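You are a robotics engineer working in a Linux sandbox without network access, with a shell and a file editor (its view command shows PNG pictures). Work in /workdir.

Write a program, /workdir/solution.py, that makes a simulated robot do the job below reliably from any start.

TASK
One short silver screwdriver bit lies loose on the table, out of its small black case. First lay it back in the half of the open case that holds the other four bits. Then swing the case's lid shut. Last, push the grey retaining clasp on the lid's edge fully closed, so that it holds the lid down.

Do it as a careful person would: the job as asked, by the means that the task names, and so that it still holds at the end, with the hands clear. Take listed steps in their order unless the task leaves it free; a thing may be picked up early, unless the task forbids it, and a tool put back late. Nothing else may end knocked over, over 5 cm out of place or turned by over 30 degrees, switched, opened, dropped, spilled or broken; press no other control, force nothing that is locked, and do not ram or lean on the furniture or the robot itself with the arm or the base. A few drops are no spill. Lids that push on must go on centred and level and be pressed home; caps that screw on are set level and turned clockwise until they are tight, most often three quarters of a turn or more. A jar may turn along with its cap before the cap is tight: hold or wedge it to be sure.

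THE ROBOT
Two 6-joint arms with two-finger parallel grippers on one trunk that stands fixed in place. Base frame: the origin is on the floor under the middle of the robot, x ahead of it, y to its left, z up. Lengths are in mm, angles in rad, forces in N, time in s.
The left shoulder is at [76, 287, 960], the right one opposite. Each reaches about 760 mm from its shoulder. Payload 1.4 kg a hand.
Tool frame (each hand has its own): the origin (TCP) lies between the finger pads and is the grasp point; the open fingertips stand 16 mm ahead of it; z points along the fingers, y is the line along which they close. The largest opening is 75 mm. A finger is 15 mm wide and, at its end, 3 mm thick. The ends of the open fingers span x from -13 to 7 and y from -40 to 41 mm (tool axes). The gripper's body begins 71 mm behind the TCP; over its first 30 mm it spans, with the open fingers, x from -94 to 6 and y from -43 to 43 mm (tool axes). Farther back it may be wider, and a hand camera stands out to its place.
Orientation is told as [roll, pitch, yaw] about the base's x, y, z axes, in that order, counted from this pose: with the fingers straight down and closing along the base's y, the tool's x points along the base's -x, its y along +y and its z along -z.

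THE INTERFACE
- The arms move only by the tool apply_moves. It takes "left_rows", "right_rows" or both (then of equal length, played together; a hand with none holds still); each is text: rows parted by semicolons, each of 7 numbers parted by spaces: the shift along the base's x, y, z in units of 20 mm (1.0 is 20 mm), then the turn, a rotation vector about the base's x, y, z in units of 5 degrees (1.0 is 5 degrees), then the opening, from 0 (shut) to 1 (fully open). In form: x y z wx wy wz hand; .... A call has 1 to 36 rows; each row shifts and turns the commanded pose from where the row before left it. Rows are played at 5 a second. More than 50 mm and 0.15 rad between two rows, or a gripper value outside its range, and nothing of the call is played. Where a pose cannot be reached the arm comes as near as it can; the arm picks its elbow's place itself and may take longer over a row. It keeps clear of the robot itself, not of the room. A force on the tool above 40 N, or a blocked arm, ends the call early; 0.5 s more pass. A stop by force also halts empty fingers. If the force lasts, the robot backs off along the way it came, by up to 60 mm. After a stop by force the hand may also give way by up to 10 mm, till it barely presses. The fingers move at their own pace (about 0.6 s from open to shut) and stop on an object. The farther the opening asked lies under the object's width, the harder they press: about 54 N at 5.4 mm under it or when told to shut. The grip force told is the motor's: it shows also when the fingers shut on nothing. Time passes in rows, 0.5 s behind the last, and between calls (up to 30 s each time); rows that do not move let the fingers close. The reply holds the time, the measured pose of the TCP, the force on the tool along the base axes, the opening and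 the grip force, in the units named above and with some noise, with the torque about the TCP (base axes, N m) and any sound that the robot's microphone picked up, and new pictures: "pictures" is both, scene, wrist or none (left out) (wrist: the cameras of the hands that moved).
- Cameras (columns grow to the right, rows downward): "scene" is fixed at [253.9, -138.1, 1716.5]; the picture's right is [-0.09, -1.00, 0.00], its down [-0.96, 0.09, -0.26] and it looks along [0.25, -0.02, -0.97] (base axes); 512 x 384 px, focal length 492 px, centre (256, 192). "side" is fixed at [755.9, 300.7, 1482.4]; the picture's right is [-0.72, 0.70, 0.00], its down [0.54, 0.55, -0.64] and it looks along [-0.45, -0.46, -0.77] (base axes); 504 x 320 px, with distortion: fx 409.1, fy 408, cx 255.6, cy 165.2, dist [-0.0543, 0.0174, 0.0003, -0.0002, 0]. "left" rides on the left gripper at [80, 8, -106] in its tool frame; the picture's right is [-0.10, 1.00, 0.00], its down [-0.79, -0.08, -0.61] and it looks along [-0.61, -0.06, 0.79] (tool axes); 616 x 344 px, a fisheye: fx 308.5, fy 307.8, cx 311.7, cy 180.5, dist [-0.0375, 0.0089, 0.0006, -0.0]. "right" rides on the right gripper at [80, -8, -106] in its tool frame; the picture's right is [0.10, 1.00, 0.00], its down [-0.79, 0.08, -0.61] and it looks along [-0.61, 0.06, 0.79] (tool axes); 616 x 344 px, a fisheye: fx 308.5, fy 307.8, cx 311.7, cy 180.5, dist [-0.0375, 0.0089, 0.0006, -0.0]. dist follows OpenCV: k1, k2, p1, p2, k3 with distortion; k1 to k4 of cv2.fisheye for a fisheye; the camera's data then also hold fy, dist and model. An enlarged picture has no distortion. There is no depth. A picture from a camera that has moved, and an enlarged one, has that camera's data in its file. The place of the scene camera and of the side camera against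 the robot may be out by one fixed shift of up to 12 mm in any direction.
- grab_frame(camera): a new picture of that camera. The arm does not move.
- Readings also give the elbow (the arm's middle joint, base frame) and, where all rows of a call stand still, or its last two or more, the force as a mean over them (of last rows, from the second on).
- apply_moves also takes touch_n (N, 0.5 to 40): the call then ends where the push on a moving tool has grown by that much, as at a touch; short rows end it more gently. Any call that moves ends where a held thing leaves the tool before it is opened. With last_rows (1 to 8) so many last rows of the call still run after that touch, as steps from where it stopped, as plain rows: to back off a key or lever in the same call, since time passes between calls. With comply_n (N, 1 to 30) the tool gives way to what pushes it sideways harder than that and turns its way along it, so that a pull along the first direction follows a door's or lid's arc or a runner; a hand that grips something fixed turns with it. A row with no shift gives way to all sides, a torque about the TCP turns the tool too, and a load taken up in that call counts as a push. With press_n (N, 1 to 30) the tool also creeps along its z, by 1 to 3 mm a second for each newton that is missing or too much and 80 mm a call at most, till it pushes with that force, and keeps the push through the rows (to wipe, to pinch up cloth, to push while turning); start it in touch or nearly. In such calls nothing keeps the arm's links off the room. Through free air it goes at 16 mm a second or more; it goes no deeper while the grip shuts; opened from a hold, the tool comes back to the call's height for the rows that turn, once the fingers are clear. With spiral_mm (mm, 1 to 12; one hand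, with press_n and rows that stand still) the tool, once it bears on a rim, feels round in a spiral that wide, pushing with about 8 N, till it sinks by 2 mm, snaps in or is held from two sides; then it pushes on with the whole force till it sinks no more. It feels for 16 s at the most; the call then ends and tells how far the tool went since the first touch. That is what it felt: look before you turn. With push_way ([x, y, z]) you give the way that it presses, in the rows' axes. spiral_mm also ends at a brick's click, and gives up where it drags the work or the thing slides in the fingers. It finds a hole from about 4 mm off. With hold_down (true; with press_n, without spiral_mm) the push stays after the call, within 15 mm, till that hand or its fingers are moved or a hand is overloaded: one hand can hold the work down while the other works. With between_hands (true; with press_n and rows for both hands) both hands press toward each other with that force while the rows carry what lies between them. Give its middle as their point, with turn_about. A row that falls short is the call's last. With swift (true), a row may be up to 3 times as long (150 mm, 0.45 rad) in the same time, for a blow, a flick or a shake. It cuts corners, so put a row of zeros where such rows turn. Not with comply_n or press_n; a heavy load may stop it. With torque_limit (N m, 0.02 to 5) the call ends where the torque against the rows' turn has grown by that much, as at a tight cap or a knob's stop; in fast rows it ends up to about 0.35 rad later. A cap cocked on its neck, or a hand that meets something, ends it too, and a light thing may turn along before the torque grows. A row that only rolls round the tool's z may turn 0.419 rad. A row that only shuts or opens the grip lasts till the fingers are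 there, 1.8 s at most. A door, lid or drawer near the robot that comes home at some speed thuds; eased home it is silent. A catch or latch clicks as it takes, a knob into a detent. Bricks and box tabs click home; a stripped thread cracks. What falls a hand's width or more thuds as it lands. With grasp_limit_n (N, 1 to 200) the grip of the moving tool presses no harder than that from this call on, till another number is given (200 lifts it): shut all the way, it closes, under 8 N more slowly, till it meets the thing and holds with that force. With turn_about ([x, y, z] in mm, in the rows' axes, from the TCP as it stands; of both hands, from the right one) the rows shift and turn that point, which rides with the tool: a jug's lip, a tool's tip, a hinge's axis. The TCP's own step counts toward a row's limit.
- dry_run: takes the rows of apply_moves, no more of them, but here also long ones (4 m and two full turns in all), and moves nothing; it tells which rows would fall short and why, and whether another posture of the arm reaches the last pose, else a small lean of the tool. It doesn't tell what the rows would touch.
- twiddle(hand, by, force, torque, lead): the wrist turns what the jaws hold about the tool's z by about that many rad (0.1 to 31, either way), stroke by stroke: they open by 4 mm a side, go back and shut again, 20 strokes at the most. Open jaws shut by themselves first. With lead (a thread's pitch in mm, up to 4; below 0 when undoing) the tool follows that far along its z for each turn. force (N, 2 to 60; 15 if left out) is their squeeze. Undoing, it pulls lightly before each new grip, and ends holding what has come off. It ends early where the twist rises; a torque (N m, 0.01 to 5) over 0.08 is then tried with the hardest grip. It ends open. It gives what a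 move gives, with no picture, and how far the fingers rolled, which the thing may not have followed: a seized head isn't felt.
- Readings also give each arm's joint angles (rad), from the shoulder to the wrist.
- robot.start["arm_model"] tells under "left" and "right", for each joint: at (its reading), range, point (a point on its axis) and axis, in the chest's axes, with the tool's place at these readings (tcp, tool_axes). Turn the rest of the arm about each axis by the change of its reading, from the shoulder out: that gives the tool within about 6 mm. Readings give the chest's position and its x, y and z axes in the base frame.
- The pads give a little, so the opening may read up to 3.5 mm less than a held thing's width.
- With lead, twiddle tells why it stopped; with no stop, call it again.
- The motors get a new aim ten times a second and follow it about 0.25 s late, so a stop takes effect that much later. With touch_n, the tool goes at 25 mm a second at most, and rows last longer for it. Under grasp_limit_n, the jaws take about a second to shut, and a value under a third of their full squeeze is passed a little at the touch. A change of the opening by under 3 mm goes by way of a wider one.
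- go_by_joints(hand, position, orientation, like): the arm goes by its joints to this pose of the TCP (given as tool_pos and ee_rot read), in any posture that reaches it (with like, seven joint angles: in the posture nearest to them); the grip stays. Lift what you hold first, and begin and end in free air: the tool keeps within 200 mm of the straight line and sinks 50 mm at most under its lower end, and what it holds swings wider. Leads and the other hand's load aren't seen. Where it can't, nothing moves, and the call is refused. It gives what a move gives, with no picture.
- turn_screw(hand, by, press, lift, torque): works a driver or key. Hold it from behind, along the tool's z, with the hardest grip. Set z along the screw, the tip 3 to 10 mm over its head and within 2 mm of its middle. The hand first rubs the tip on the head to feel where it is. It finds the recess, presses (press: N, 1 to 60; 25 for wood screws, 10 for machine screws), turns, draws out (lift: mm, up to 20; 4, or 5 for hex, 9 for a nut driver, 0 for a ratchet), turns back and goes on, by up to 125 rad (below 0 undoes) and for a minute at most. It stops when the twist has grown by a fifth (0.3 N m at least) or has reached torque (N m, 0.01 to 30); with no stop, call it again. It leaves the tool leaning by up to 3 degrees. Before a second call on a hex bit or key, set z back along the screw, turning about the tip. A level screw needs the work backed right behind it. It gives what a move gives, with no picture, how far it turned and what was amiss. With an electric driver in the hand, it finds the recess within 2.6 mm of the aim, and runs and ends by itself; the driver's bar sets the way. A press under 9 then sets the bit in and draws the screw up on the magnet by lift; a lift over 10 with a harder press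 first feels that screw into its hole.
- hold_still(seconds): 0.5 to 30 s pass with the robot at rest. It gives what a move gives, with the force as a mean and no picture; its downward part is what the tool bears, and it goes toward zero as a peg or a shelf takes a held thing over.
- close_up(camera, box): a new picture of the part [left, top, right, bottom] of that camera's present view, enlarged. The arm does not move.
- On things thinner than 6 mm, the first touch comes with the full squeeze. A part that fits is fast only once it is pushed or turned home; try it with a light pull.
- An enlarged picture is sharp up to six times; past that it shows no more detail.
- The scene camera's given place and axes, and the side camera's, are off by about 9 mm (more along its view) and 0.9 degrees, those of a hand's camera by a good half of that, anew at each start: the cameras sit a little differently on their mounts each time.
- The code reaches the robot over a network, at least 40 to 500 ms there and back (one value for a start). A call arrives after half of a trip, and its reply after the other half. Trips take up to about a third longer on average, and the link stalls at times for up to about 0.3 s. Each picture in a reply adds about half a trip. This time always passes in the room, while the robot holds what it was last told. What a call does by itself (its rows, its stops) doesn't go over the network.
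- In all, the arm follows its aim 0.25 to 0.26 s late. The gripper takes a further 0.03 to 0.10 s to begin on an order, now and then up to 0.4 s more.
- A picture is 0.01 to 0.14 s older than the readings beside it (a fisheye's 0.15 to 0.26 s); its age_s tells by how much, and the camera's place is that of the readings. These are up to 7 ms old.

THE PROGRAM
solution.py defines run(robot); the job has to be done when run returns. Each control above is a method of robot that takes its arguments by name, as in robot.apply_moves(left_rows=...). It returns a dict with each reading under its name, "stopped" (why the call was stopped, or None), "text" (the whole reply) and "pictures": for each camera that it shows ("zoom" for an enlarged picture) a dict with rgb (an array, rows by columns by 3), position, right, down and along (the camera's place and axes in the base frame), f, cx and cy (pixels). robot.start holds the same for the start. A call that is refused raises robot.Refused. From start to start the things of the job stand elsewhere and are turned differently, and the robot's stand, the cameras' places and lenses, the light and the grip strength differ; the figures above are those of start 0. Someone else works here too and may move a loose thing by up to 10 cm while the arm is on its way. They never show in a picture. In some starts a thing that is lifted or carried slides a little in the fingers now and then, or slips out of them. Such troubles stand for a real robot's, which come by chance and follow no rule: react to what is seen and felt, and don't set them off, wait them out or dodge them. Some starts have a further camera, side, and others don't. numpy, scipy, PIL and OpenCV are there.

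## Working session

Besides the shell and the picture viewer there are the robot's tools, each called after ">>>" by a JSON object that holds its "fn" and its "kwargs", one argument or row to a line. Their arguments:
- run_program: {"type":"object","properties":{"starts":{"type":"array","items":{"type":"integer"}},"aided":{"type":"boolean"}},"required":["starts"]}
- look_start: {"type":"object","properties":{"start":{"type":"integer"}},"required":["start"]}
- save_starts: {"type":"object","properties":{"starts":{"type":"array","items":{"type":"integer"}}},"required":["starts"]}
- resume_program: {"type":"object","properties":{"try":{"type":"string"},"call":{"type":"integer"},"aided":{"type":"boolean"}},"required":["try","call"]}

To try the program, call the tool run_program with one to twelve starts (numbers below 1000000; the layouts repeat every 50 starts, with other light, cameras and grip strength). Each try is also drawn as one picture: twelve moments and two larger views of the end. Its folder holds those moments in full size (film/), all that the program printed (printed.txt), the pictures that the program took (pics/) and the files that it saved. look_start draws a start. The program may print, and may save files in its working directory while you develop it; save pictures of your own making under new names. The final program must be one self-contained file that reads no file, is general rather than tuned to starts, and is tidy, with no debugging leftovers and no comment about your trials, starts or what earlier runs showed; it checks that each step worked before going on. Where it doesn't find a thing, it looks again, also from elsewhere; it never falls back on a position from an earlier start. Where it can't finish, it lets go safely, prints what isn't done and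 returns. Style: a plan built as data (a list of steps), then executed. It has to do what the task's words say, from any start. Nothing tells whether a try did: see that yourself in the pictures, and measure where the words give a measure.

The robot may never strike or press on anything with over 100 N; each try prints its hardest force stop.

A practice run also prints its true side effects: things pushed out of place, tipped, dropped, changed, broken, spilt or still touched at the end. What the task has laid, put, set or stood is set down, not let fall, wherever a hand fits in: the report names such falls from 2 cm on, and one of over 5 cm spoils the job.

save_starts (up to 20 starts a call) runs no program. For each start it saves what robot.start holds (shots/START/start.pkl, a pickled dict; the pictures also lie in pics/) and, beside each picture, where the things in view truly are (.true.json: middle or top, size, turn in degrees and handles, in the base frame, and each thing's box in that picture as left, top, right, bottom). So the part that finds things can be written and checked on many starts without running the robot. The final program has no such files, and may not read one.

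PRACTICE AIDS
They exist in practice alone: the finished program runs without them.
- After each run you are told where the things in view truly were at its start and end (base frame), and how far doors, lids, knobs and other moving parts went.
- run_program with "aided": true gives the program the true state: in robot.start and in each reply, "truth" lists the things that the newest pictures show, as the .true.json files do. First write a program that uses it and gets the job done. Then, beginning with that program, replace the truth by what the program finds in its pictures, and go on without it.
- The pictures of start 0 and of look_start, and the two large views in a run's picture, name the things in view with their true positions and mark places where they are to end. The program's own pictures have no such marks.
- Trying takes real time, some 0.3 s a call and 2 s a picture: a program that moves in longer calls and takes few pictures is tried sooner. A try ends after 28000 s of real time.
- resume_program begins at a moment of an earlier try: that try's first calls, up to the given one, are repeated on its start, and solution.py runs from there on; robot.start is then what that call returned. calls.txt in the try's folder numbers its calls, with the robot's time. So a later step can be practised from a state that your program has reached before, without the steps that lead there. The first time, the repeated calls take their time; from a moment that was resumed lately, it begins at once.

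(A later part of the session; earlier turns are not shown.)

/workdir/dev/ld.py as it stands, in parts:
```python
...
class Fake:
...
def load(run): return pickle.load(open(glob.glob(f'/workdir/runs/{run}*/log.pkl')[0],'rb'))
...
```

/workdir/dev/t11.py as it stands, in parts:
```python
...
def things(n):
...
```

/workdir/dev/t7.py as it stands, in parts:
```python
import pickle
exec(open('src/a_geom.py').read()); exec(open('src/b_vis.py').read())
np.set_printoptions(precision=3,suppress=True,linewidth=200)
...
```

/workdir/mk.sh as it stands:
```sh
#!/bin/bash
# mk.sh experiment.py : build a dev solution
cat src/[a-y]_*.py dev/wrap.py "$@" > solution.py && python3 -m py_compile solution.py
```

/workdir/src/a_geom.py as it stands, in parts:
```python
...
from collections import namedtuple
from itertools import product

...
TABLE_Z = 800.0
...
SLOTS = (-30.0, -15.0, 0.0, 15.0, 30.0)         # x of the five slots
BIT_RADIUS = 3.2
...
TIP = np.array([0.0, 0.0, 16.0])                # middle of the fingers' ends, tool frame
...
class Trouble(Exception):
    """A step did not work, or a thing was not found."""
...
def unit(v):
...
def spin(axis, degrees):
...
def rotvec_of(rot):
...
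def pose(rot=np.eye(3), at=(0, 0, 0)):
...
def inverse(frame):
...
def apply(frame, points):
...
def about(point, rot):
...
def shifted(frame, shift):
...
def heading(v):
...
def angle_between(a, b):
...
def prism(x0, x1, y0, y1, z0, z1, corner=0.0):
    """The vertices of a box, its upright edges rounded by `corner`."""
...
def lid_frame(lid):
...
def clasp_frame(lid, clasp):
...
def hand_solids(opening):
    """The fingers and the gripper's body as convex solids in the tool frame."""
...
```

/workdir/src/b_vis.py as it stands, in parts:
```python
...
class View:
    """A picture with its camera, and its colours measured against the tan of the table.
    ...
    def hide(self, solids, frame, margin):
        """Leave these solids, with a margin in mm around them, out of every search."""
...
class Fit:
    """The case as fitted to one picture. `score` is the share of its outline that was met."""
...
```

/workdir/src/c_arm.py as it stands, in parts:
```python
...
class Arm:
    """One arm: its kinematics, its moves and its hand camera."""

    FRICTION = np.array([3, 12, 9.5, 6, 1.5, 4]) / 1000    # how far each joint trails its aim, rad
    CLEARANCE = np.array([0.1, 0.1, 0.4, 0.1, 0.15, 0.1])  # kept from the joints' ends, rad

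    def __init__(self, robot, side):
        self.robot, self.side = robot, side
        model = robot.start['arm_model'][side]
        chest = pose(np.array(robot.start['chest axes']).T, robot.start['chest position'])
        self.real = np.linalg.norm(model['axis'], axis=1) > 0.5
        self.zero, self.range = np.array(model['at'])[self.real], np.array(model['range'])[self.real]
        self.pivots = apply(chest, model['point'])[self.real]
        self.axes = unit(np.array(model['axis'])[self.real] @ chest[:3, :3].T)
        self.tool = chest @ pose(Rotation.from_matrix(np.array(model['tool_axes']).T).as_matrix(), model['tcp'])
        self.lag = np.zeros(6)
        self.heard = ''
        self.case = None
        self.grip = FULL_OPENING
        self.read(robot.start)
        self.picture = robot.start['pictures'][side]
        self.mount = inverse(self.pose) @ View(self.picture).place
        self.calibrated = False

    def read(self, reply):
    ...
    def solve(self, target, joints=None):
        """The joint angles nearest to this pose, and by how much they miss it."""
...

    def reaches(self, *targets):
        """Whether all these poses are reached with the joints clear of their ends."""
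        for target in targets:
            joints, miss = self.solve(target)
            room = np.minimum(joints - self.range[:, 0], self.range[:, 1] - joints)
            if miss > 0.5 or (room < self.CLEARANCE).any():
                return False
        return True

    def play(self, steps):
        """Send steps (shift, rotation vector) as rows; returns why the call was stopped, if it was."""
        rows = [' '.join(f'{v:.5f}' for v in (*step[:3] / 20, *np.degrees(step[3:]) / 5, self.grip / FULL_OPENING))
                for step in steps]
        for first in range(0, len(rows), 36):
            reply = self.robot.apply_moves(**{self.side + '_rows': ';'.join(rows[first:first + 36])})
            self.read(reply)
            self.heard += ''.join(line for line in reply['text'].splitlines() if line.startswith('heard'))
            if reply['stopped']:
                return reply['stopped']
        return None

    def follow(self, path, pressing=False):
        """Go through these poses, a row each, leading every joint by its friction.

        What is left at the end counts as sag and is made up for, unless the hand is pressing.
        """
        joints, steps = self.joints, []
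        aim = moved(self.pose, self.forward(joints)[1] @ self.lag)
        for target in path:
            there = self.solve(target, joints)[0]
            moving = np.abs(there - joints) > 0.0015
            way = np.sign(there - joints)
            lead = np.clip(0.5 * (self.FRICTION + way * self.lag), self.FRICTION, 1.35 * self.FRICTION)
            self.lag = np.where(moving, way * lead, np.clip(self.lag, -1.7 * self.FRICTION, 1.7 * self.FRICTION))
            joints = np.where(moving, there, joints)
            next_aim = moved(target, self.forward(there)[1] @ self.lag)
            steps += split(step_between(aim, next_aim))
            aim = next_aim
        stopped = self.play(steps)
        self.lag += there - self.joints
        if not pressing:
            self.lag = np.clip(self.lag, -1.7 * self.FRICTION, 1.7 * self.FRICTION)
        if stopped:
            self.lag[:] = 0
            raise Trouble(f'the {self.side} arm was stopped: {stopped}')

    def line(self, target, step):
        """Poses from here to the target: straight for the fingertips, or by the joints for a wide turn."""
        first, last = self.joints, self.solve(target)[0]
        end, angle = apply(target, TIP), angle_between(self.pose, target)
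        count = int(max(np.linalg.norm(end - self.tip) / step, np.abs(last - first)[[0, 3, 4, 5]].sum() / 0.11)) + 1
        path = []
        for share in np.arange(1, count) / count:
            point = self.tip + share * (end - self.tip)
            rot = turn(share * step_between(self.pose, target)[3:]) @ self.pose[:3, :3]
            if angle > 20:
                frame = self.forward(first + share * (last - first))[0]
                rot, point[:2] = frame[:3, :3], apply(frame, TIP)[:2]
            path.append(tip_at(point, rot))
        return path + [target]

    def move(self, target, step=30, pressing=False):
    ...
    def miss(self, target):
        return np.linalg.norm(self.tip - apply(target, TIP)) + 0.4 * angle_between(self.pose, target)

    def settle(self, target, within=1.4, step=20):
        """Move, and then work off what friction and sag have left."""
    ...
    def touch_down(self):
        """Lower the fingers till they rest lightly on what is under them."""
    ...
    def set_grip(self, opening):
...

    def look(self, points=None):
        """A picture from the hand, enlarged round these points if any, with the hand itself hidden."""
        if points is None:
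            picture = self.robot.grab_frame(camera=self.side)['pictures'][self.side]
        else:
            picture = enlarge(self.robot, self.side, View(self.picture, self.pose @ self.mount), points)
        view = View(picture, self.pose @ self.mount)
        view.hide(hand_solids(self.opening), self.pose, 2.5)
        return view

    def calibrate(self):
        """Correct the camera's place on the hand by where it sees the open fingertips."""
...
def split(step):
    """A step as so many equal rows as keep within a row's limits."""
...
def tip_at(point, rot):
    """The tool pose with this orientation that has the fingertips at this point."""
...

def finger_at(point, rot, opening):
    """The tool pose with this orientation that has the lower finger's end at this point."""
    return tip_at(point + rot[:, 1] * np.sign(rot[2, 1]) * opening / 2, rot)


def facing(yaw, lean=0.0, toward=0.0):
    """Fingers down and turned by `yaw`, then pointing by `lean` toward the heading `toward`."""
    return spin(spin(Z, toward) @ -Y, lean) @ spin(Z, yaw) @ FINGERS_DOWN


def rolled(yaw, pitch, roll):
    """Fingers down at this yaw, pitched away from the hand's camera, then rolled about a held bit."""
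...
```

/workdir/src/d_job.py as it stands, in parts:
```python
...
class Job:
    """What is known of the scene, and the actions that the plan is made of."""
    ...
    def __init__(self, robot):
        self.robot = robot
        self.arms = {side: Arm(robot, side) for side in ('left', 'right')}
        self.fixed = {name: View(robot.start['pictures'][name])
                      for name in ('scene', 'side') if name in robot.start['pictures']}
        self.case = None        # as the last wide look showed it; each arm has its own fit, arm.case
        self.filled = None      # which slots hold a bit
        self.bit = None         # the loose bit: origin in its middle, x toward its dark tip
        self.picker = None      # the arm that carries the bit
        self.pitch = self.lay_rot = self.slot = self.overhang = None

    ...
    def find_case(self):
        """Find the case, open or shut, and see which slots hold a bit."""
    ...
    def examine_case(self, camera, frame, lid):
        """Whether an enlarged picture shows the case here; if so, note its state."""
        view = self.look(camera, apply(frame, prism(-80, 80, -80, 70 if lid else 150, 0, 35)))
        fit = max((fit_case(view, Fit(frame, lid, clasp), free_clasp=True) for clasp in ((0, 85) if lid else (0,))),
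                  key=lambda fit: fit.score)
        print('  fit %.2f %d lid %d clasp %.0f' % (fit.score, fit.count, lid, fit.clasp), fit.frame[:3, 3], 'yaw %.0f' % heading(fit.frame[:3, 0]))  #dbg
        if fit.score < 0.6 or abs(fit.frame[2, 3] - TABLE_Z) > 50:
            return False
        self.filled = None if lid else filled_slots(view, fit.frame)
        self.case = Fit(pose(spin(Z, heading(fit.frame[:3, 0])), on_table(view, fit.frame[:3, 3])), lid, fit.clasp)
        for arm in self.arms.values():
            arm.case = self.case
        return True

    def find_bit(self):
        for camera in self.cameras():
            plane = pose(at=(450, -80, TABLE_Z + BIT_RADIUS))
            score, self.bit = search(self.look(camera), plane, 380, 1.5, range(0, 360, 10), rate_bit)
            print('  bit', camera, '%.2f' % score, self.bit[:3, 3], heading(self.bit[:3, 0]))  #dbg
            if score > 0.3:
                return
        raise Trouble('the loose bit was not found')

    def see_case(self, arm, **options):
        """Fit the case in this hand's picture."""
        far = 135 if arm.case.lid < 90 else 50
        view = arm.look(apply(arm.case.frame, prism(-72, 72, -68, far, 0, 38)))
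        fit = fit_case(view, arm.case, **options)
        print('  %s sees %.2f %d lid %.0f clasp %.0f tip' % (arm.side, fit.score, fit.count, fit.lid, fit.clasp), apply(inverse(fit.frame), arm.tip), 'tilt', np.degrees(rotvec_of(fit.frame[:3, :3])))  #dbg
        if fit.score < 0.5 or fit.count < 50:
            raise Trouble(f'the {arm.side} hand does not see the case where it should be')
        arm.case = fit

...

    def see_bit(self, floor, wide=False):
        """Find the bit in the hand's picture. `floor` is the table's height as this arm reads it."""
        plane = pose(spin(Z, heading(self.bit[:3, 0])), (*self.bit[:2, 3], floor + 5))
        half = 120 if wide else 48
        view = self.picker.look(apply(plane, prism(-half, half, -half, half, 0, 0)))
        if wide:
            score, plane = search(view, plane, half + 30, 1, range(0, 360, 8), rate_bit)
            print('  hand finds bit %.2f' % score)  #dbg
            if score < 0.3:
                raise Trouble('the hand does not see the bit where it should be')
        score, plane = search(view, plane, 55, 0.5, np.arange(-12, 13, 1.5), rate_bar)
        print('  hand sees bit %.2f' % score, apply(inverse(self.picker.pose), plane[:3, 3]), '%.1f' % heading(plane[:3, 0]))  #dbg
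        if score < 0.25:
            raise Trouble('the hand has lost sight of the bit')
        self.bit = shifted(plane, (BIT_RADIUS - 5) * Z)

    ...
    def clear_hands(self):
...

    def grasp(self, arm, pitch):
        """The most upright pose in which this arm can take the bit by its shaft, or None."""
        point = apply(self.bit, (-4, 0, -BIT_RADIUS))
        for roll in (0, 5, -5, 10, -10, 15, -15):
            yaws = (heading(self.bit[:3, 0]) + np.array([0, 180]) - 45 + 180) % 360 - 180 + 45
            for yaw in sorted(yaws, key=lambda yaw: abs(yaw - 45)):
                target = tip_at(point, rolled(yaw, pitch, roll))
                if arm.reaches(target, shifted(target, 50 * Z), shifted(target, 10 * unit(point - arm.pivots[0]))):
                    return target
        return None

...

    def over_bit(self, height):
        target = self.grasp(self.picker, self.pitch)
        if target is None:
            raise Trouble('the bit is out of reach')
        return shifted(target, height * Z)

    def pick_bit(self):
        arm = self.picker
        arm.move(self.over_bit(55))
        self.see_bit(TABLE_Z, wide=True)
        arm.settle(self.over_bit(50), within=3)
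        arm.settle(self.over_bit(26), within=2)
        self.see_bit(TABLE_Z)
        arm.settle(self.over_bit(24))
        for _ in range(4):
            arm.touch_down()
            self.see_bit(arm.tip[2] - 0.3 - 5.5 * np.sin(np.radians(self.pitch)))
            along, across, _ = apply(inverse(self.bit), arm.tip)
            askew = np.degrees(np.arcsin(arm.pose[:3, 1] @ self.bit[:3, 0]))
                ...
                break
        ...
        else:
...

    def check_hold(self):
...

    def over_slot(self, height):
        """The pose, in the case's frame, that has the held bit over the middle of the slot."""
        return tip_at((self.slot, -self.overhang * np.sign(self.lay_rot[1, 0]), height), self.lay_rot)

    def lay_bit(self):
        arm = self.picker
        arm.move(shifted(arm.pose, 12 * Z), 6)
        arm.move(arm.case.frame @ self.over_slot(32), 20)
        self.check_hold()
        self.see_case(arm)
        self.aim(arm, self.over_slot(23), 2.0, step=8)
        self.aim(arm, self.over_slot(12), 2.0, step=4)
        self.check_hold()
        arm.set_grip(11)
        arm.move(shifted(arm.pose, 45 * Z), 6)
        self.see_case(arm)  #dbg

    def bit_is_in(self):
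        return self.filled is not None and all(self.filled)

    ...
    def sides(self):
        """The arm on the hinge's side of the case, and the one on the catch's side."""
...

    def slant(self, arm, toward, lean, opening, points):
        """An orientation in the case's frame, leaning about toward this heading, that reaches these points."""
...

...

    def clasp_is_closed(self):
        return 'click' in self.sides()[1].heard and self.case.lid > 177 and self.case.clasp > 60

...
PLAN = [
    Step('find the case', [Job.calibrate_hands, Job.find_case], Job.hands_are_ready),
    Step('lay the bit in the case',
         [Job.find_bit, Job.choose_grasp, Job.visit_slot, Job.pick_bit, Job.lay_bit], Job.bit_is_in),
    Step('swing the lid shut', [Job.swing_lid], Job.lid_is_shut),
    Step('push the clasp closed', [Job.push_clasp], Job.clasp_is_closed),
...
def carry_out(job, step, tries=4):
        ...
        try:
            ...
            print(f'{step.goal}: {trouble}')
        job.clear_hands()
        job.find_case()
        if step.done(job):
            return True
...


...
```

```bash
cd /workdir; grep -n -m2 -A14 'STEP swing' runs/015_start8/printed.txt | head -32; echo; grep -m1 -A16 'STEP swing' runs/015_start32/printed.txt; grep plan runs/015*/printed.txt | uniq
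```

```text
43:STEP swing the lid shut
44-  right sees 0.93 190 lid 0 clasp -1 tip [ 14.5 -34.3  75. ] tilt [-1.1  1.4 -3.1]
45-  right sees 0.95 193 lid 0 clasp -1 tip [ 22.7 -25.2  67. ] tilt [-1.4  1.4 -3.1]
46-  right sees 0.94 194 lid 0 clasp -1 tip [ 21.6 -24.9  70.6] tilt [-1.4  1.4 -3. ]
47-  left sees 0.90 185 lid 0 clasp -1 tip [-23.5 121.   59.9] tilt [ 0.7  3.8 -2.5]
48-  left sees 0.89 187 lid 0 clasp -1 tip [-26.  119.6  24. ] tilt [ 0.9  3.7 -2.2]
49-  left sees 0.88 189 lid 0 clasp -1 tip [-22.2 123.1  23. ] tilt [ 0.8  3.5 -2.1]
50-  TRUE tipped lid 102.3 clasp 5.9 case [490.0, 1.0, 803.0] -95.0 0
51-  TRUE lowered lid -0.0 clasp 8.0 case [489.0, 4.0, 803.0] -95.0 0
52-  case scene [0.62, 0.29]
53-  fit 0.98 258 lid 0 clasp 8 [484.5  -6.7 805.8] yaw -5
54-  slots 1.01 1.04 1.05 1.06 1.07 | 0.43
55:STEP swing the lid shut
56-  right sees 0.96 197 lid -0 clasp 8 tip [ 14.8 -36.5  75.5] tilt [-1.3  1.5 -3.4]
57-  right sees 0.97 197 lid -0 clasp 8 tip [ 19.4 -24.8  67.4] tilt [-1.5  1.4 -3.4]
58-  left sees 0.91 181 lid 0 clasp 8 tip [-24.4 119.   58.3] tilt [ 0.7  3.7 -2.8]
59-  left sees 0.89 179 lid 0 clasp 8 tip [-21.7 126.7  60.6] tilt [ 0.9  3.7 -2.6]
60-  left sees 0.87 155 lid 0 clasp 8 tip [-24.1 124.6  23.4] tilt [ 0.8  3.5 -3. ]
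61-  left sees 0.89 188 lid 0 clasp 8 tip [-21.7 122.7  24.6] tilt [ 0.8  3.6 -2.9]
62-  TRUE tipped lid 104.7 clasp 21.9 case [490.0, 3.0, 803.0] -95.0 0
63-  TRUE lowered lid 0.0 clasp 21.7 case [489.0, 2.0, 803.0] -95.0 0
64-  case scene [0.62, 0.29]
65-  fit 0.99 260 lid 0 clasp 20 [483.5  -7.9 806.2] yaw -5
66-  slots 1.01 1.03 1.05 1.05 1.06 | 0.43
67-STEP swing the lid shut
68-  right sees 0.97 200 lid 0 clasp 20 tip [ 14.3 -36.7  74.4] tilt [-1.2  1.4 -3.3]
69-  right sees 0.95 198 lid 0 clasp 20 tip [ 19.5 -23.9  67. ] tilt [-1.3  1.4 -3.4]

STEP swing the lid shut
  right sees 0.82 206 lid 0 clasp -2 tip [  8.4 -22.4  76.9] tilt [-1.2 -0.2  2.9]
  right sees 0.80 186 lid 0 clasp -2 tip [ 17.7 -23.9  64.8] tilt [-1.  -0.4  2.8]
  right sees 0.80 192 lid 0 clasp -2 tip [ 21.8 -26.7  69.9] tilt [-1.  -0.4  3. ]
  left sees 0.89 162 lid 0 clasp -2 tip [-38.9 124.2  56. ] tilt [-2.5  2.6  0.4]
  left sees 0.92 185 lid 0 clasp -2 tip [-23.  130.   59.1] tilt [-2.2  2.6  0.8]
  left sees 0.91 193 lid 0 clasp -2 tip [-22.  122.   23.4] tilt [-2.   2.4  0.5]
   ! 98 None ['left hand out of reach, approached as far as the arm can: row 16 (row 16: joint 4 at its end (1 is at the shoulder); short by 12.0 mm and 0.017 rad)']
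  TRUE tipped lid 60.8 clasp 17.5 case [550.0, 48.0, 803.0] -90.0 0
   ! 100 None ['left hand out of reach, approached as far as the arm can: row 1 (row 1: joint 4 at its end (1 is at the shoulder); short by 7.0 mm and 0.0 rad)']
  TRUE lowered lid -0.0 clasp 22.2 case [550.0, 47.0, 803.0] -90.0 0
  case scene [0.67, 0.31]
  fit 0.98 267 lid 0 clasp 17 [542.5  48.9 785.3] yaw 1
  slots 0.85 0.88 0.91 0.89 0.88 | 0.39
STEP swing the lid shut
  right sees 0.81 198 lid 0 clasp 17 tip [  7.4 -23.5  73.1] tilt [-0.9 -0.4  3.6]
  right sees 0.73 176 lid 0 clasp 17 tip [ 20.4 -24.1  67.2] tilt [-1.  -0.2  3.5]
runs/015_start0/printed.txt:  plan right 20 -10 90
runs/015_start1/printed.txt:  plan right 20 -10 90
runs/015_start16/printed.txt:  plan right 0 0 90
runs/015_start19/printed.txt:  plan right 20 0 90
runs/015_start32/printed.txt:  plan right 10 -20 90
runs/015_start49/printed.txt:  plan right 10 -10 90
runs/015_start6/printed.txt:  plan right 10 -5 90
runs/015_start8/printed.txt:  plan right 10 0 90
```

```bash
cd /workdir; cat > dev/t16.py <<'E'
exec(open('/workdir/dev/ld.py').read())
for run in sys.argv[1:]:
    log=load(run)
    i=[i for i,(n,k,r) in enumerate(log) if n=='grab_frame' and k['camera']=='side'][0]
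    for n,k,r in log[i-3:i]:
        print(n,len(k.get('left_rows','').split(';')),r['left_tool_pos'],np.degrees(r['left_ee_rot']),r['left_contact_force'],r['left_joint angles'],r['stopped'])
E
python3 dev/t16.py 015_start8 015_start32 015_start6; for s in 8 32; do ls runs/015_start$s/pics/*side.png | head -3; done
```

```text
runs/015_start8/pics/000_side.png
runs/015_start8/pics/155_side.png
runs/015_start8/pics/161_side.png
runs/015_start32/pics/000_side.png
runs/015_start32/pics/117_side.png
runs/015_start32/pics/123_side.pngTraceback (most recent call last):
  File "/workdir/dev/t16.py", line 6, in <module>
    print(n,len(k.get('left_rows','').split(';')),r['left_tool_pos'],np.degrees(r['left_ee_rot']),r['left_contact_force'],r['left_joint angles'],r['stopped'])
                                                  ~^^^^^^^^^^^^^^^^^
KeyError: 'left_tool_pos'
```

```bash
cd /workdir; cat > dev/t16.py <<'E'
exec(open('/workdir/dev/ld.py').read())
np.set_printoptions(precision=2)
for run in sys.argv[1:]:
    log=load(run); L=Arm(Fake(log[0][2]),'left')
    i=[i for i,(n,k,r) in enumerate(log) if n=='grab_frame' and k['camera']=='side'][0]
    for n,k,r in log[i-4:i]:
        if n!='apply_moves': continue
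        L.read(r); print(n,len(k.get('left_rows','').split(';')),L.tip,np.degrees(r['left_ee_rot']),r['left_contact_force'],L.joints,r['stopped'])
    print([ (t['name'],t.get('top')) for t in log[0][2]['truth'] if 'top' in t and t['name']=='bit case'])
print(L.range)
E
python3 dev/t16.py 015_start8 015_start32 015_start6; python3 dev/mo.py 2 1.5 0.7 runs/015_start8/pics/155_side.png runs/015_start32/pics/117_side.png
```

```text
apply_moves 1 [478.49 125.52 824.57] [-49.22   3.61  -2.12] [5.3, -0.1, -1.5] [0.08 0.99 1.18 0.98 0.71 0.07] None
apply_moves 4 [476.46 103.02 820.27] [-49.22   3.78  -2.12] [2.0, 0.8, -1.5] [0.13 0.99 1.21 0.9  0.71 0.14] None
apply_moves 30 [479.11  -9.3  904.28] [-49.27   2.98  -2.12] [-3.7, 1.3, 0.2] [0.35 0.93 0.98 0.93 0.75 0.47] None
[('bit case', [500.0, 0.0, 803.0])]
apply_moves 1 [532.89 172.19 829.65] [-51.97   2.81   0.8 ] [-3.0, 0.4, 0.0] [-0.03  1.3   0.58  1.33  0.66 -0.03] None
apply_moves 4 [531.49 149.3  825.15] [-51.97   2.81  -0.11] [8.5, 0.8, -1.0] [0.01 1.28 0.64 1.26 0.66 0.02] None
apply_moves 30 [535.01 108.84 908.99] [-51.68   2.64   0.74] [-2.6, 2.3, 0.4] [0.09 1.27 0.33 1.46 0.67 0.17] None
[('bit case', [550.0, 50.0, 803.0])]
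apply_moves 1 [426.08 170.96 825.62] [-50.42   2.46   1.49] [-4.4, -0.3, 2.2] [-0.03  0.77  1.62  0.81  0.69 -0.01] None
apply_moves 5 [426.42 147.33 824.15] [-50.59   2.52   1.72] [6.9, 1.9, -2.9] [0.03 0.75 1.65 0.71 0.69 0.09] None
apply_moves 30 [431.45  34.76 903.51] [-50.42   2.29   1.2 ] [-2.9, 1.8, 1.6] [0.29 0.63 1.53 0.66 0.73 0.47] None
[('bit case', [450.0, 50.0, 803.0])]
[[-2.58  3.02]
 [-1.54  2.06]
 [ 0.03  3.05]
 [-1.54  1.54]
 [ 0.03  3.11]
 [-2.06  2.06]]
```

View /workdir/m.png

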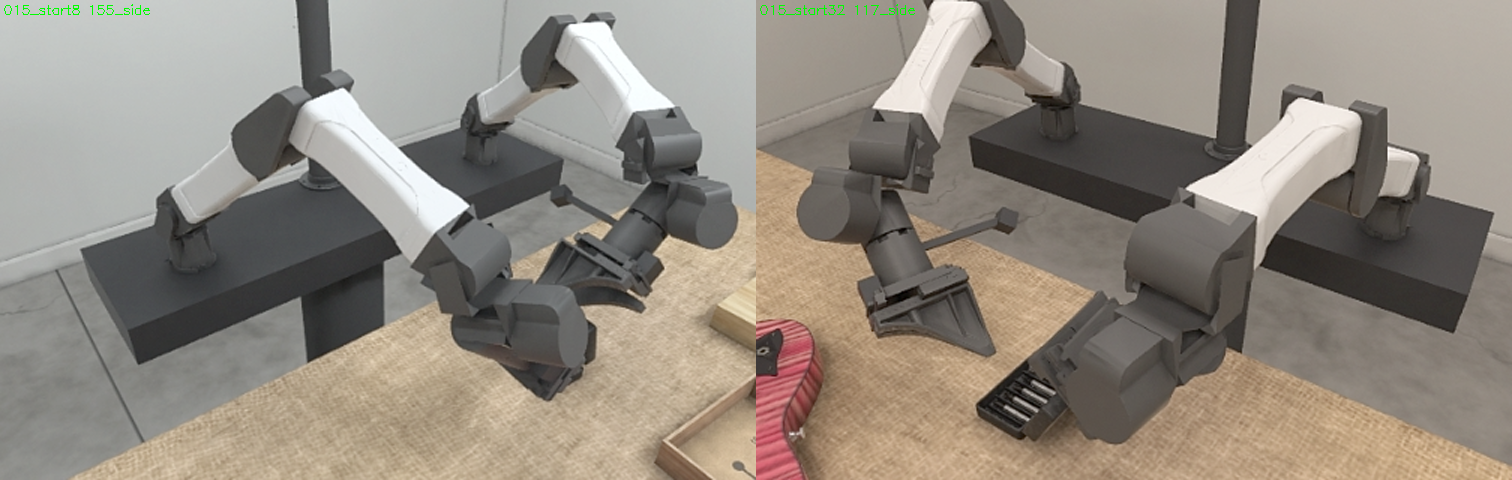

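```bash
cd /workdir; head -42 runs/015_start8/printed.txt | cut -c1-110; ls runs/015_start8/pics/*.png | sed 's/.*\///' | head -42 | tr '\n' ' '
```

```text
STEP find the case
  case scene [0.65]
  fit 1.00 264 lid 0 clasp -1 [494.9 -10.6 806.4] yaw 0
  slots 0.41 0.99 1.01 1.02 1.03 | 0.42
  case scene [0.64, 0.33]
  fit 1.00 264 lid 0 clasp -1 [495.  -10.6 806.4] yaw 0
  slots 0.41 0.99 1.01 1.02 1.03 | 0.42
STEP lay the bit in the case
  bit scene 0.60 [442.2 -70.8 803.2] -19.999999999999993
  plan right 10 0 90
  right sees 1.00 165 lid -0 clasp -1 tip [-35.3  -5.3  59.8] tilt [-2.4  1.5  2. ]
  hand finds bit 0.78
  hand sees bit 0.54 [ 2.   2.2 54.2] -15.0
  hand sees bit 0.58 [ 1.5  1.7 37. ] -15.0
    touch [436.8 -66.  815.3] [3.1 0.3 1.9]
    touch [437.2 -65.2 808.8] [-0.7 -1.2  2.8]
    touch [437.1 -66.3 801. ] [4.7 2.3 1.1]
    touch [441.  -65.1 799.7] [-5.6 -2.8  2.1]
    touch [439.9 -64.3 799.6] [6.7 4.5 6.1]
  hand sees bit 0.51 [-2.4  0.3 12.7] -15.0
  at bit -1.7463296485614705 -0.2961288159751305 -0.15418786878350535
  gripped 5.8 [437.4 -68.3 798.9]
  hold 5.8
   ! 32 None ['right hand out of reach, approached as far as the arm can: row 24 (row 24: joint 4 at its end (
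  hold 5.8
  right sees 1.00 143 lid -0 clasp -1 tip [-22.8  -4.4  49.2] tilt [-2.2  1.2  2.3]
  right sees 1.00 114 lid -0 clasp -1 tip [-36.1  -6.6  11.8] tilt [-2.4  1.4  2.1]
   ! 46 None ['right hand out of reach, approached as far as the arm can: row 2 (row 2: joint 4 at its end (1 
  right sees 0.98 130 lid -0 clasp -1 tip [-24.6   0.4  21. ] tilt [-2.6  1.8  1.5]
  right sees 0.99 114 lid -0 clasp -1 tip [-38.6  -8.5  14.4] tilt [-2.6  1.8  1.2]
  right sees 1.00 119 lid -0 clasp -1 tip [-29.   -2.8  10.8] tilt [-2.4  1.7  0.6]
  right sees 1.00 115 lid -0 clasp -1 tip [-33.2  -5.2   9.3] tilt [-2.4  1.6  0.7]
  right sees 1.00 118 lid -0 clasp -1 tip [-30.4  -2.9   6.1] tilt [-2.3  1.6  0.7]
   ! 83 None ["right hand out of reach, approached as far as the arm can: row 2 (row 2: the arm can't take tha
   ! 86 None ['right hand out of reach, approached as far as the arm can: row 1 (row 1: joint 4 at its end (1 
  hold 5.0
   ! 91 None ['right hand out of reach, approached as far as the arm can: row 2 (row 2: joint 4 at its end (1 
  right sees 0.98 102 lid -0 clasp -1 tip [-34.8 -10.2   4.2] tilt [ 0.  -0.8 -1. ]
   ! 94 None ['right hand out of reach, approached as far as the arm can: row 4 (row 4: joint 4 at its end (1 
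  case scene [0.63, 0.33]
  fit 0.99 260 lid 0 clasp -1 [485.2  -8.6 806.1] yaw -5
  slots 0.99 1.02 1.05 1.05 1.08 | 0.42
000_left.png 000_right.png 000_scene.png 000_side.png 002_zoom.png 005_zoom.png 006_scene.png 007_zoom.png 010_scene.png 011_zoom.png 012_scene.png 015_zoom.png 018_zoom.png 024_zoom.png 032_zoom.png 036_zoom.png 040_zoom.png 041_zoom.png 049_zoom.png 057_zoom.png 065_zoom.png 081_zoom.png 089_zoom.png 098_zoom.png 106_zoom.png 109_zoom.png 115_scene.png 116_zoom.png 124_zoom.png 132_zoom.png 140_zoom.png 143_zoom.png 146_zoom.png 151_zoom.png 155_side.png 161_side.png 166_scene.png 167_zoom.png 171_zoom.png 173_zoom.png 179_zoom.png 183_zoom.png 
```

```bash
cd /workdir; P=runs/015_start8/pics; python3 dev/mo.py 4 0.62 0.7 $P/002_zoom.png $P/151_zoom.png $P/109_zoom.png runs/015_start6/pics/002_zoom.png; cat > dev/t17.py <<'E'
exec(open('/workdir/dev/ld.py').read())
# replay calibrations of runs
import glob
for run in sorted(glob.glob('/workdir/runs/'+sys.argv[1]+'*')):
    log=pickle.load(open(run+'/log.pkl','rb')); s=run.split('/')[-1]
    for side in ('left','right'):
        A=Arm(Fake(log[0][2]),side); m=A.mount.copy()
        i=[i for i,(n,k,r) in enumerate(log) if n=='close_up' and k['camera']==side][0]
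        A.read([r for n,k,r in log[:i] if n=='apply_moves' and side+'_rows' in k][-1])
        A.robot.close_up=lambda **k:log[i][2]
        ok=A.calibrate(); s+='  %s %s %s open %.1f'%(side,ok,A.mount[:3,3],A.opening)
    print(s)
E
python3 dev/t17.py 015
```

```text
015_start0  left True [  77.2    3.9 -108.7] open 54.9  right True [  70.7  -11.3 -107.1] open 54.8
015_start1  left True [  78.8    9.2 -111.9] open 55.2  right True [ 71.   -2.9 -98.9] open 55.2
015_start16  left True [  77.    10.6 -114.9] open 55.3  right True [  84.   -10.7 -107.8] open 55.0
015_start19  left True [  85.6    5.3 -109.8] open 54.7  right True [ 70.8  -8.7 -97.9] open 55.0
015_start32  left True [  82.8   10.2 -110. ] open 54.8  right True [  82.    -7.1 -109.4] open 55.4
015_start49  left True [  71.3    9.4 -106. ] open 55.2  right True [  79.    -8.4 -111. ] open 55.2
015_start6  left True [  76.3    5.4 -102.1] open 55.0  right True [  75.5  -10.8 -105.5] open 54.8
015_start8  left True [  82.1    6.2 -106.6] open 55.0  right True [  72.7   -8.9 -107. ] open 54.9
```

View /workdir/m.png

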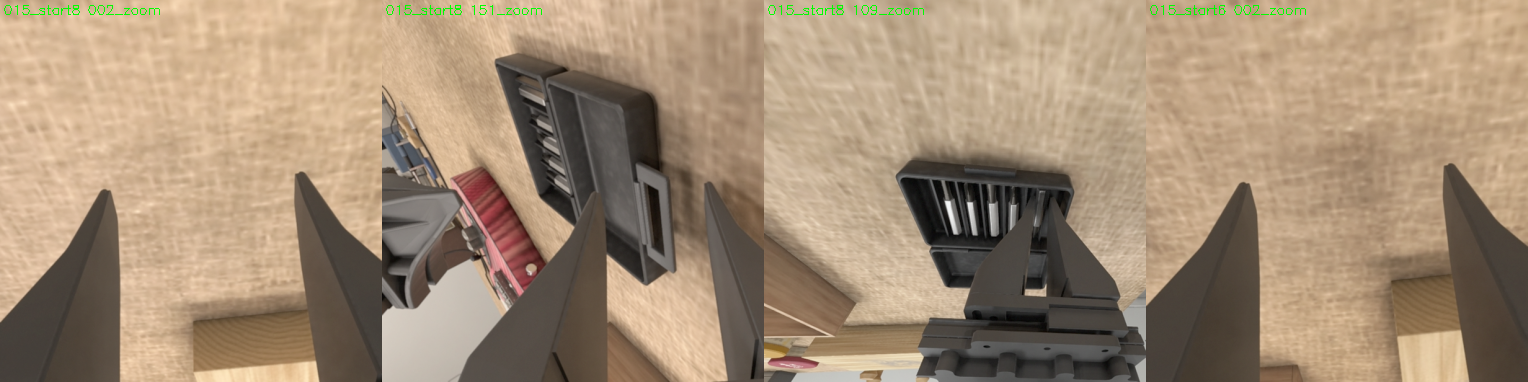

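```bash
cd /workdir; df -h . | tail -1; du -sh runs
python3 - <<'E'
s=open('src/c_arm.py').read()
s=s.replace('''    CLEARANCE = np.array([0.1, 0.1, 0.4, 0.1, 0.15, 0.1])  # kept from the joints' ends, rad''','''    CLEARANCE = np.array([0.1, 0.1, 0.25, 0.03, 0.1, 0.1])  # kept from the joints' ends, rad''')
a=s.index("    def reaches(self"); b=s.index("    def play(")
s=s[:a]+'''    def outward(self, target):
        return unit((apply(target, (-44, 0, -180)) - self.pivots[0]) * (1, 1, 0))

    def reaches(self, target, spare):
        """Whether this pose is reached with the joints clear of their ends, and `spare` mm farther out and up."""
        joints, miss = self.solve(shifted(target, spare * (self.outward(target) + 0.5 * Z)))
        room = np.minimum(joints - self.range[:, 0], self.range[:, 1] - joints)
        return miss < 0.5 and (room > self.CLEARANCE).all()

    def within_reach(self, target):
        """The pose itself, or else with the fingers leaning outward as little as it takes to reach it."""
        axis, point = np.cross(self.outward(target), Z), apply(target, TIP)
        for lean in (*range(12), *range(12, 41, 2)):
            leaning = about(point, spin(axis, lean)) @ target
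            if self.reaches(leaning, 12):
                return leaning
        raise Trouble(f'the {self.side} arm cannot reach that far')

'''+s[b:]
s=s.replace('''        for target in path:
            there = self.solve''','''        for target in map(self.within_reach, path):
            there = self.solve''')
s=s.replace('''        first, last = self.joints, self.solve(target)[0]
        end, angle''','''        target = self.within_reach(target)
        first, last = self.joints, self.solve(target)[0]
        end, angle''')
s=s.replace("0.4 * angle_between(self.pose, target)\n","0.4 * angle_between(self.pose, self.within_reach(target))\n")
s=s.replace('''    def look(self, points=None):''','''    def at_case(self, point, rot, opening=0):
        """The pose with the lower finger's end at this point of the case, as this hand has seen it."""
        return against(self.case.frame, point, rot, opening)

    def look(self, points=None):''')
a=s.index("def finger_at("); b=s.index("def facing(")
s=s[:a]+'''def against(frame, point, rot, opening=0):
    """The tool pose with the lower finger's end at this point of a frame, turned by the frame's yaw."""
    rot = spin(Z, heading(frame[:3, 0])) @ rot
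    return tip_at(apply(frame, point) + rot[:, 1] * np.sign(rot[2, 1]) * opening / 2, rot)


'''+s[b:]
open('src/c_arm.py','w').write(s)

s=open('src/d_job.py').read()
s=s.replace('''        self.filled = None      # which''','''        self.bias = np.zeros(3)  # from there to where the hands find it
        self.filled = None      # which''')
s=s.replace('''            arm.case = self.case
''','''            arm.case = Fit(shifted(self.case.frame, self.bias), lid, fit.clasp)
''')
s=s.replace('''            if score > 0.3:
                return
        raise Trouble('the loose''','''            if score > 0.3:
                self.bit = shifted(self.bit, self.bias * (camera == 'scene'))
                return
        raise Trouble('the loose''')
a=s.index("    def see_case(self"); b=s.index("    def see_bit(self")
s=s[:a]+'''    def see_case(self, arm, margin=0, **options):
        """Fit the case in this hand's picture."""
        far = 135 if arm.case.lid < 90 else 50
        view = arm.look(apply(arm.case.frame, prism(-72 - margin, 72 + margin, -68 - margin, far + margin, 0, 38)))
        for other in self.arms.values():
            if other is not arm and np.linalg.norm(other.tip - arm.tip) < 200:
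                view.hide(hand_solids(other.opening), arm.case.frame @ inverse(other.case.frame) @ other.pose, 6)
        fit = fit_case(view, arm.case, **options)
        print('  %s sees %.2f %d lid %.0f clasp %.0f tip' % (arm.side, fit.score, fit.count, fit.lid, fit.clasp), apply(inverse(fit.frame), arm.tip), 'tilt', np.degrees(rotvec_of(fit.frame[:3, :3])))  #dbg
        if fit.score < 0.5 or fit.count < 50:
            raise Trouble(f'the {arm.side} hand does not see the case where it should be')
        arm.case = fit
        bias = (fit.frame[:3, 3] - self.case.frame[:3, 3]) * (1, 1, 0)
        if np.linalg.norm(bias) < 50:
            self.bias = bias

    def approach(self, arm, point, rot, opening=0, **options):
        """Come to a place well clear of the case, and find the case from there."""
        for margin in (35, 15, 15):
            arm.move(arm.at_case(point, rot, opening))
            self.see_case(arm, margin, **options)
            if arm.miss(arm.at_case(point, rot, opening)) < 12:
                return
        raise Trouble(f'the {arm.side} hand does not get a steady view of the case')

    def aim(self, arm, point, rot, within, opening=0, step=20, **options):
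        """Bring the hand to a point of the case, looking till it is there."""
        for _ in range(4):
            arm.settle(arm.at_case(point, rot, opening), step=step)
            self.see_case(arm, **options)
            miss = arm.miss(arm.at_case(point, rot, opening))
            if miss < within:
                return
        if miss > 2 * within:
            raise Trouble(f'the {arm.side} hand does not come to rest at its place')

'''+s[b:]
a=s.index("    def grasp(self"); b=s.index("    def over_bit(")
s=s[:a]+'''    def grasp(self, arm, pitch, rolls=range(0, 31, 5)):
        """The most upright pose in which this arm can take the bit by its shaft, or None."""
        point = apply(self.bit, (-4, 0, -BIT_RADIUS))
        yaws = sorted(heading(self.bit[:3, 0]) + np.array([-180, 0, 180]), key=lambda yaw: abs(yaw - arm.handy))[:2]
        for roll, yaw, sign in product(rolls, yaws, (1, -1)):
            target = tip_at(point, rolled(yaw, pitch, sign * roll))
            if arm.reaches(target, 22):
                return target
        return None

    def choose_grasp(self):
        """Choose the arm and the lean of its hand so that it reaches both the bit and the empty slot."""
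        empty = [x for x, filled in zip(SLOTS, self.filled) if not filled]
        if not empty:
            raise Trouble('the case has no empty slot')
        self.slot = empty[0]
        leans = sorted(product((0, 10, 20, 30), range(0, 31, 5), range(0, 36, 5)), key=lambda v: np.dot(v, (1, 2, 1.2)))
        for side in ('right', 'left') if self.bit[1, 3] < 100 else ('left', 'right'):
            arm = self.arms[side]
            takes = lru_cache(lambda pitch, roll: self.grasp(arm, pitch, [roll]) is not None)
            lays = lru_cache(lambda *lean: arm.reaches(arm.at_case((self.slot, 0, 15), rolled(*lean)), 22))
            for (pitch, pick_roll, lay_roll), yaw, sign in product(leans, (90, -90), (1, -1)):
                if takes(pitch, pick_roll) and lays(yaw, pitch, sign * lay_roll):
                    self.picker, self.pitch, self.lay_rot = arm, pitch, rolled(yaw, pitch, sign * lay_roll)
                    print('  plan', side, pitch, pick_roll, sign * lay_roll, yaw)  #dbg
                    return
        raise Trouble('no arm reaches both the bit and the case')

    def visit_slot(self):
        """See with the empty hand where the slot is, so that the bit can be carried there low."""
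        self.picker.grip = 24
        self.approach(self.picker, (self.slot, 0, 55), self.lay_rot)

'''+s[b:]
a=s.index("    def pick_bit(self"); b=s.index("        arm.settle(self.over_bit(50)")
s=s[:a]+'''    def pick_bit(self):
        arm = self.picker
        arm.move(self.over_bit(60))
        self.see_bit(TABLE_Z, wide=True)
        self.choose_grasp()
        if self.picker is not arm:
            raise Trouble('the bit now lies nearer to the other arm')
'''+s[b:]
a=s.index("    def over_slot("); b=s.index("    def bit_is_in(")
s=s[:a]+'''    def over_slot(self, height):
        """The place of the fingertips that has the held bit over the middle of the slot."""
        return self.slot, -self.overhang * np.sign(self.lay_rot[1, 0]), height

    def lay_bit(self):
        arm = self.picker
        arm.move(shifted(arm.pose, 12 * Z), 6)
        arm.move(arm.at_case(self.over_slot(32), self.lay_rot), 20)
        self.check_hold()
        self.see_case(arm)
        self.aim(arm, self.over_slot(24), self.lay_rot, 2.5, step=8)
        self.aim(arm, self.over_slot(12.5), self.lay_rot, 2.0, step=4)
        self.check_hold()
        arm.set_grip(11)
        arm.move(shifted(arm.pose, 45 * Z), 6)

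'''+s[b:]
a=s.index("    def slant(self"); b=s.index("    def clasp_is_closed(")
s=s[:a]+'''    def slant(self, arm, toward, lean, points, opening=0):
        """An orientation, leaning about toward this heading of the case, that reaches these points of it."""
        for swing, side in product((0, 5, -5, 10, -10, 15, -15, 20, -20, 25, -25, 30, -30), (90, -90)):
            rot = facing(toward + swing + side, lean, toward + swing)
            if all(arm.reaches(arm.at_case(point, rot, opening), 22) for point in points):
                print('  slant', arm.side, swing)  #dbg
                return rot
        raise Trouble(f'the {arm.side} arm cannot reach round the case')

    def swing_lid(self):
        """One hand lifts the lid by the clasp and tips it onto the other, which lowers it."""
        lifter, catcher = self.sides()
        lowering = [apply(lid_frame(angle), (20, 114, 17)) for angle in np.arange(140, 173, 3)]
        landing = np.linspace((20, -44, 27), (20, -48, 5), 32)
        slope = self.slant(catcher, 90, 50, [lowering[0], landing[-1]])
        catcher.grip = 0
        self.approach(catcher, lowering[0] + (0, -10, 5), slope)
        self.aim(catcher, lowering[0], slope, 3)

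        lifting = [apply(lid_frame(angle), (-26, 111, 9)) for angle in np.r_[0:100:5, 100:123:2.5]]
        rot = self.slant(lifter, -90, 50, lifting[::3], 40)
        lifter.grip = 40
        self.approach(lifter, (-26, 140, 50), rot, 40)
        self.aim(lifter, (-26, 135, 9), rot, 2.5, 40)
        lifter.move(lifter.at_case((-26, 112, 8), rot, 40), 6)
        lifter.follow([lifter.at_case(point, rot, 40) for point in lifting[:19]]); tr(self.robot, '90'); [a.look(apply(a.case.frame, prism(-70, 70, -60, 80, 0, 110))) for a in self.sides()]  #dbg
        lifter.follow([lifter.at_case(point, rot, 40) for point in lifting[19:]])
        tr(self.robot, 'tipped'); [a.look(apply(a.case.frame, prism(-70, 70, -60, 80, 0, 110))) for a in self.sides()]  #dbg
        lifter.move(lifter.at_case((-26, 70, 100), rot, 40))
        catcher.follow([catcher.at_case(point, slope) for point in lowering])
        catcher.follow([catcher.at_case(point, slope) for point in landing])
        catcher.move(catcher.at_case((20, -70, 14), slope), 3)
        tr(self.robot, 'lowered')  #dbg

    def lid_is_shut(self):
        return self.case.lid > 177

    def push_clasp(self):
        """One hand holds the lid down; the other's fingertips swing the clasp down and in, beside the catch."""
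        holder, pusher = self.sides()
        holder.grip = pusher.grip = 0
        rot = self.slant(holder, -90, 45, [(5, 10, 35), (5, 30, 70)])
        self.approach(holder, (5, 30, 70), rot, free_clasp=True)
        holder.settle(holder.at_case((5, 10, 44), rot), 3)
        holder.touch_down()

        rot = self.slant(pusher, 90, 45, [(22, -30, 5), (10, -75, 55)])
        self.approach(pusher, (10, -75, 55), rot, free_clasp=True)
        self.aim(pusher, (22, -49, 29), rot, 2.5, free_clasp=True)
        pusher.heard = ''
        arc = [apply(clasp_frame(180, angle), (22, 118, 13.5)) for angle in range(0, 91, 10)]
        pusher.follow([pusher.at_case(point, rot) for point in arc], pressing=True)
        for y in (-33, -30, -27, -24):
            if 'click' not in pusher.heard:
                tr(self.robot, 'no click yet %s' % apply(inverse(pusher.case.frame), pusher.tip))  #dbg
                pusher.move(pusher.at_case((22, y, 7), rot), 2, pressing=True)
        pusher.move(pusher.at_case((22, -60, 14), rot), 8)
        holder.move(holder.at_case((5, 20, 70), rot=holder.pose[:3, :3]), 10)

'''+s[b:]
s=s.replace("holder.move(holder.at_case((5, 20, 70), rot=holder.pose[:3, :3]), 10)","holder.move(shifted(holder.pose, 35 * Z), 10)")
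s=s.replace('''        job.clear_hands()
        job.find_case()
''','''        job.clear_hands()
        job.find_case()
''')
open('src/d_job.py','w').write(s)
s=open('src/c_arm.py').read()
s=s.replace("        self.robot, self.side = robot, side\n","        self.robot, self.side = robot, side\n        self.handy = 45 if side == 'right' else -45     # the yaw at which its wrist has most room\n")
open('src/c_arm.py','w').write(s)
s=open('src/a_geom.py').read()
s=s.replace("from itertools","from functools import lru_cache\nfrom itertools")
open('src/a_geom.py','w').write(s)
E
cat > dev/wrap.py <<'E'


import pickle,builtins,io
np.set_printoptions(precision=1,suppress=True,linewidth=200)
_out=io.StringIO(); _fits=[]
def print(*a,**k):
    builtins.print(*a,file=_out,**k)
    t=str(a[0])
    if not t.startswith((' ','STEP')): builtins.print(*a,**k)
_fit_case=fit_case
def fit_case(view,guess,**o):
    f=_fit_case(view,guess,**o); _fits.append((_spy.n,view.place,np.packbits(view.free>.5),guess.__dict__.copy(),o,f.__dict__.copy())); return f
class Spy:
    def __init__(s,r): s._r=r; s.start=r.start; s.Refused=r.Refused; s.log=[('start',{},r.start)]; s.last=r.start; s.n=0
    def __getattr__(s,n):
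        def f(**k):
            r=getattr(s._r,n)(**k); s.n+=1; s.log.append((n,k,r)); s.last=r
            ex=[x[:130] for x in r['text'].split('\n') if ('heard' in x or 'short' in x)]
            if r['stopped'] or ex: print('   !' if not r['stopped'] and ex==['heard: click'] else '!',s.n,r['stopped'],ex)
            return r
        return f
    def save(s):
        pickle.dump(s.log,open('log.pkl','wb')); pickle.dump(_fits,open('fits.pkl','wb')); open('dbg.txt','w').write(_out.getvalue())
def truth(r):
    T={t['name']+('_top' if 'top' in t else ''):t for t in r.get('truth',[])}
    return T
experiment=run
def run(robot):
    global _spy
    _spy=s=Spy(robot)
    try: experiment(s)
    finally: s.save()
def tr(robot,tag=''):
    if 'truth' not in robot.start: return
    T=truth(robot.grab_frame(camera='side')) if 'side' in robot.start['pictures'] else {}
    if 'bit case lid' not in T: T=truth(robot.grab_frame(camera='scene'))
    g=lambda n,k:T.get(n,{}).get(k)
    print('  TRUE',tag,'lid',g('bit case lid','now'),'clasp',g('bit case clasp','now'),'case',g('bit case_top','top'),g('bit case_top','yaw'),g('bit case','tilt'))
E
cat >> dev/ld.py <<'E'
def fits(run):
    d=glob.glob(f'/workdir/runs/{run}')[0]; log=pickle.load(open(d+'/log.pkl','rb'))
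    for n,place,free,guess,o,f in pickle.load(open(d+'/fits.pkl','rb')):
        pic=list(log[n][2]['pictures'].values())[0]; v=View(pic,place); v.free=np.unpackbits(free)[:v.free.size].reshape(v.free.shape).astype(np.float32)
        yield n,log[n][1]['camera'],v,Fit(**guess),o,Fit(**f)
E
./mk.sh; cat > dev/t18.py <<'E'
exec(open('/workdir/dev/t11.py').read().split("if __name__")[0])
import time
for n in (0,1,8,16,19,32,49,10,15,38):
    st=pickle.load(open(f'shots/{n}/start.pkl','rb')); T=things(n); b=T['narrow slotted bit']; c=np.array(T['bit case_top']['top'])-[0,0,3]
    J=Job(Fake(st)); J.case=Fit(pose(at=c),0,0); J.filled=[0,1,1,1,1]; J.bit=pose(spin(Z,b['yaw']),b['centre'])
    for a in J.arms.values(): a.case=J.case
    t=time.time(); print(n,c,b['centre'],end=' '); J.choose_grasp(); 
    L,R=J.sides(); J.slant(R,90,50,[apply(lid_frame(140),(20,114,17))]); J.slant(L,-90,50,[apply(lid_frame(a),(-26,111,9)) for a in range(0,121,15)],40); J.slant(L,-90,45,[(5,10,35),(5,30,70)]); print('%.1f'%(time.time()-t))
E
python3 dev/t18.py | tr '\n' ' ' | sed 's/ \([0-9]* \[\)/\n\1/g'
```

```text
/dev/vda        252G  2.4G   79G   3% /
849M	runs
0 [550.   0. 800.] [567.0, -169.0, 803.0]   plan right 20 0 -10 90   slant right -15   slant left 5   slant left 15 0.4
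1 [500.  50. 800.] [497.0, -23.0, 803.0]   plan right 20 0 -5 90   slant right -5   slant left 0   slant left 0 0.2
8 [500.   0. 800.] [444.0, -60.0, 803.0]   plan right 10 0 -5 90   slant right 0   slant left 0   slant left 0 0.1
16 [450.   0. 800.] [287.0, -63.0, 803.0]   plan right 0 0 0 90   slant right 0   slant left 0   slant left 0 0.0
19 [450.  50. 800.] [309.0, -118.0, 803.0]   plan right 10 0 -5 90   slant right 0   slant left 0   slant left 0 0.1
32 [550.  50. 800.] [426.0, -7.0, 803.0]   plan right 20 0 -15 90   slant right -20   slant left 5   slant left 10 0.6
49 [550.   0. 800.] [569.0, -161.0, 803.0]   plan right 20 0 -10 90   slant right -15   slant left 5   slant left 15 0.4
10 [550. -50. 800.] [403.0, -123.0, 803.0]   plan right 0 0 -15 90   slant right -15   slant left 10   slant left 15 0.3
15 [450. -50. 800.] [428.0, -325.0, 803.0]   plan right 0 0 0 90   slant right 0   slant left 0   slant left 0 0.0
38 [500.   0. 800.] [520.0, -235.0, 803.0]   plan right 10 0 -5 90   slant right 0   slant left 0   slant left 0 0.1 
```

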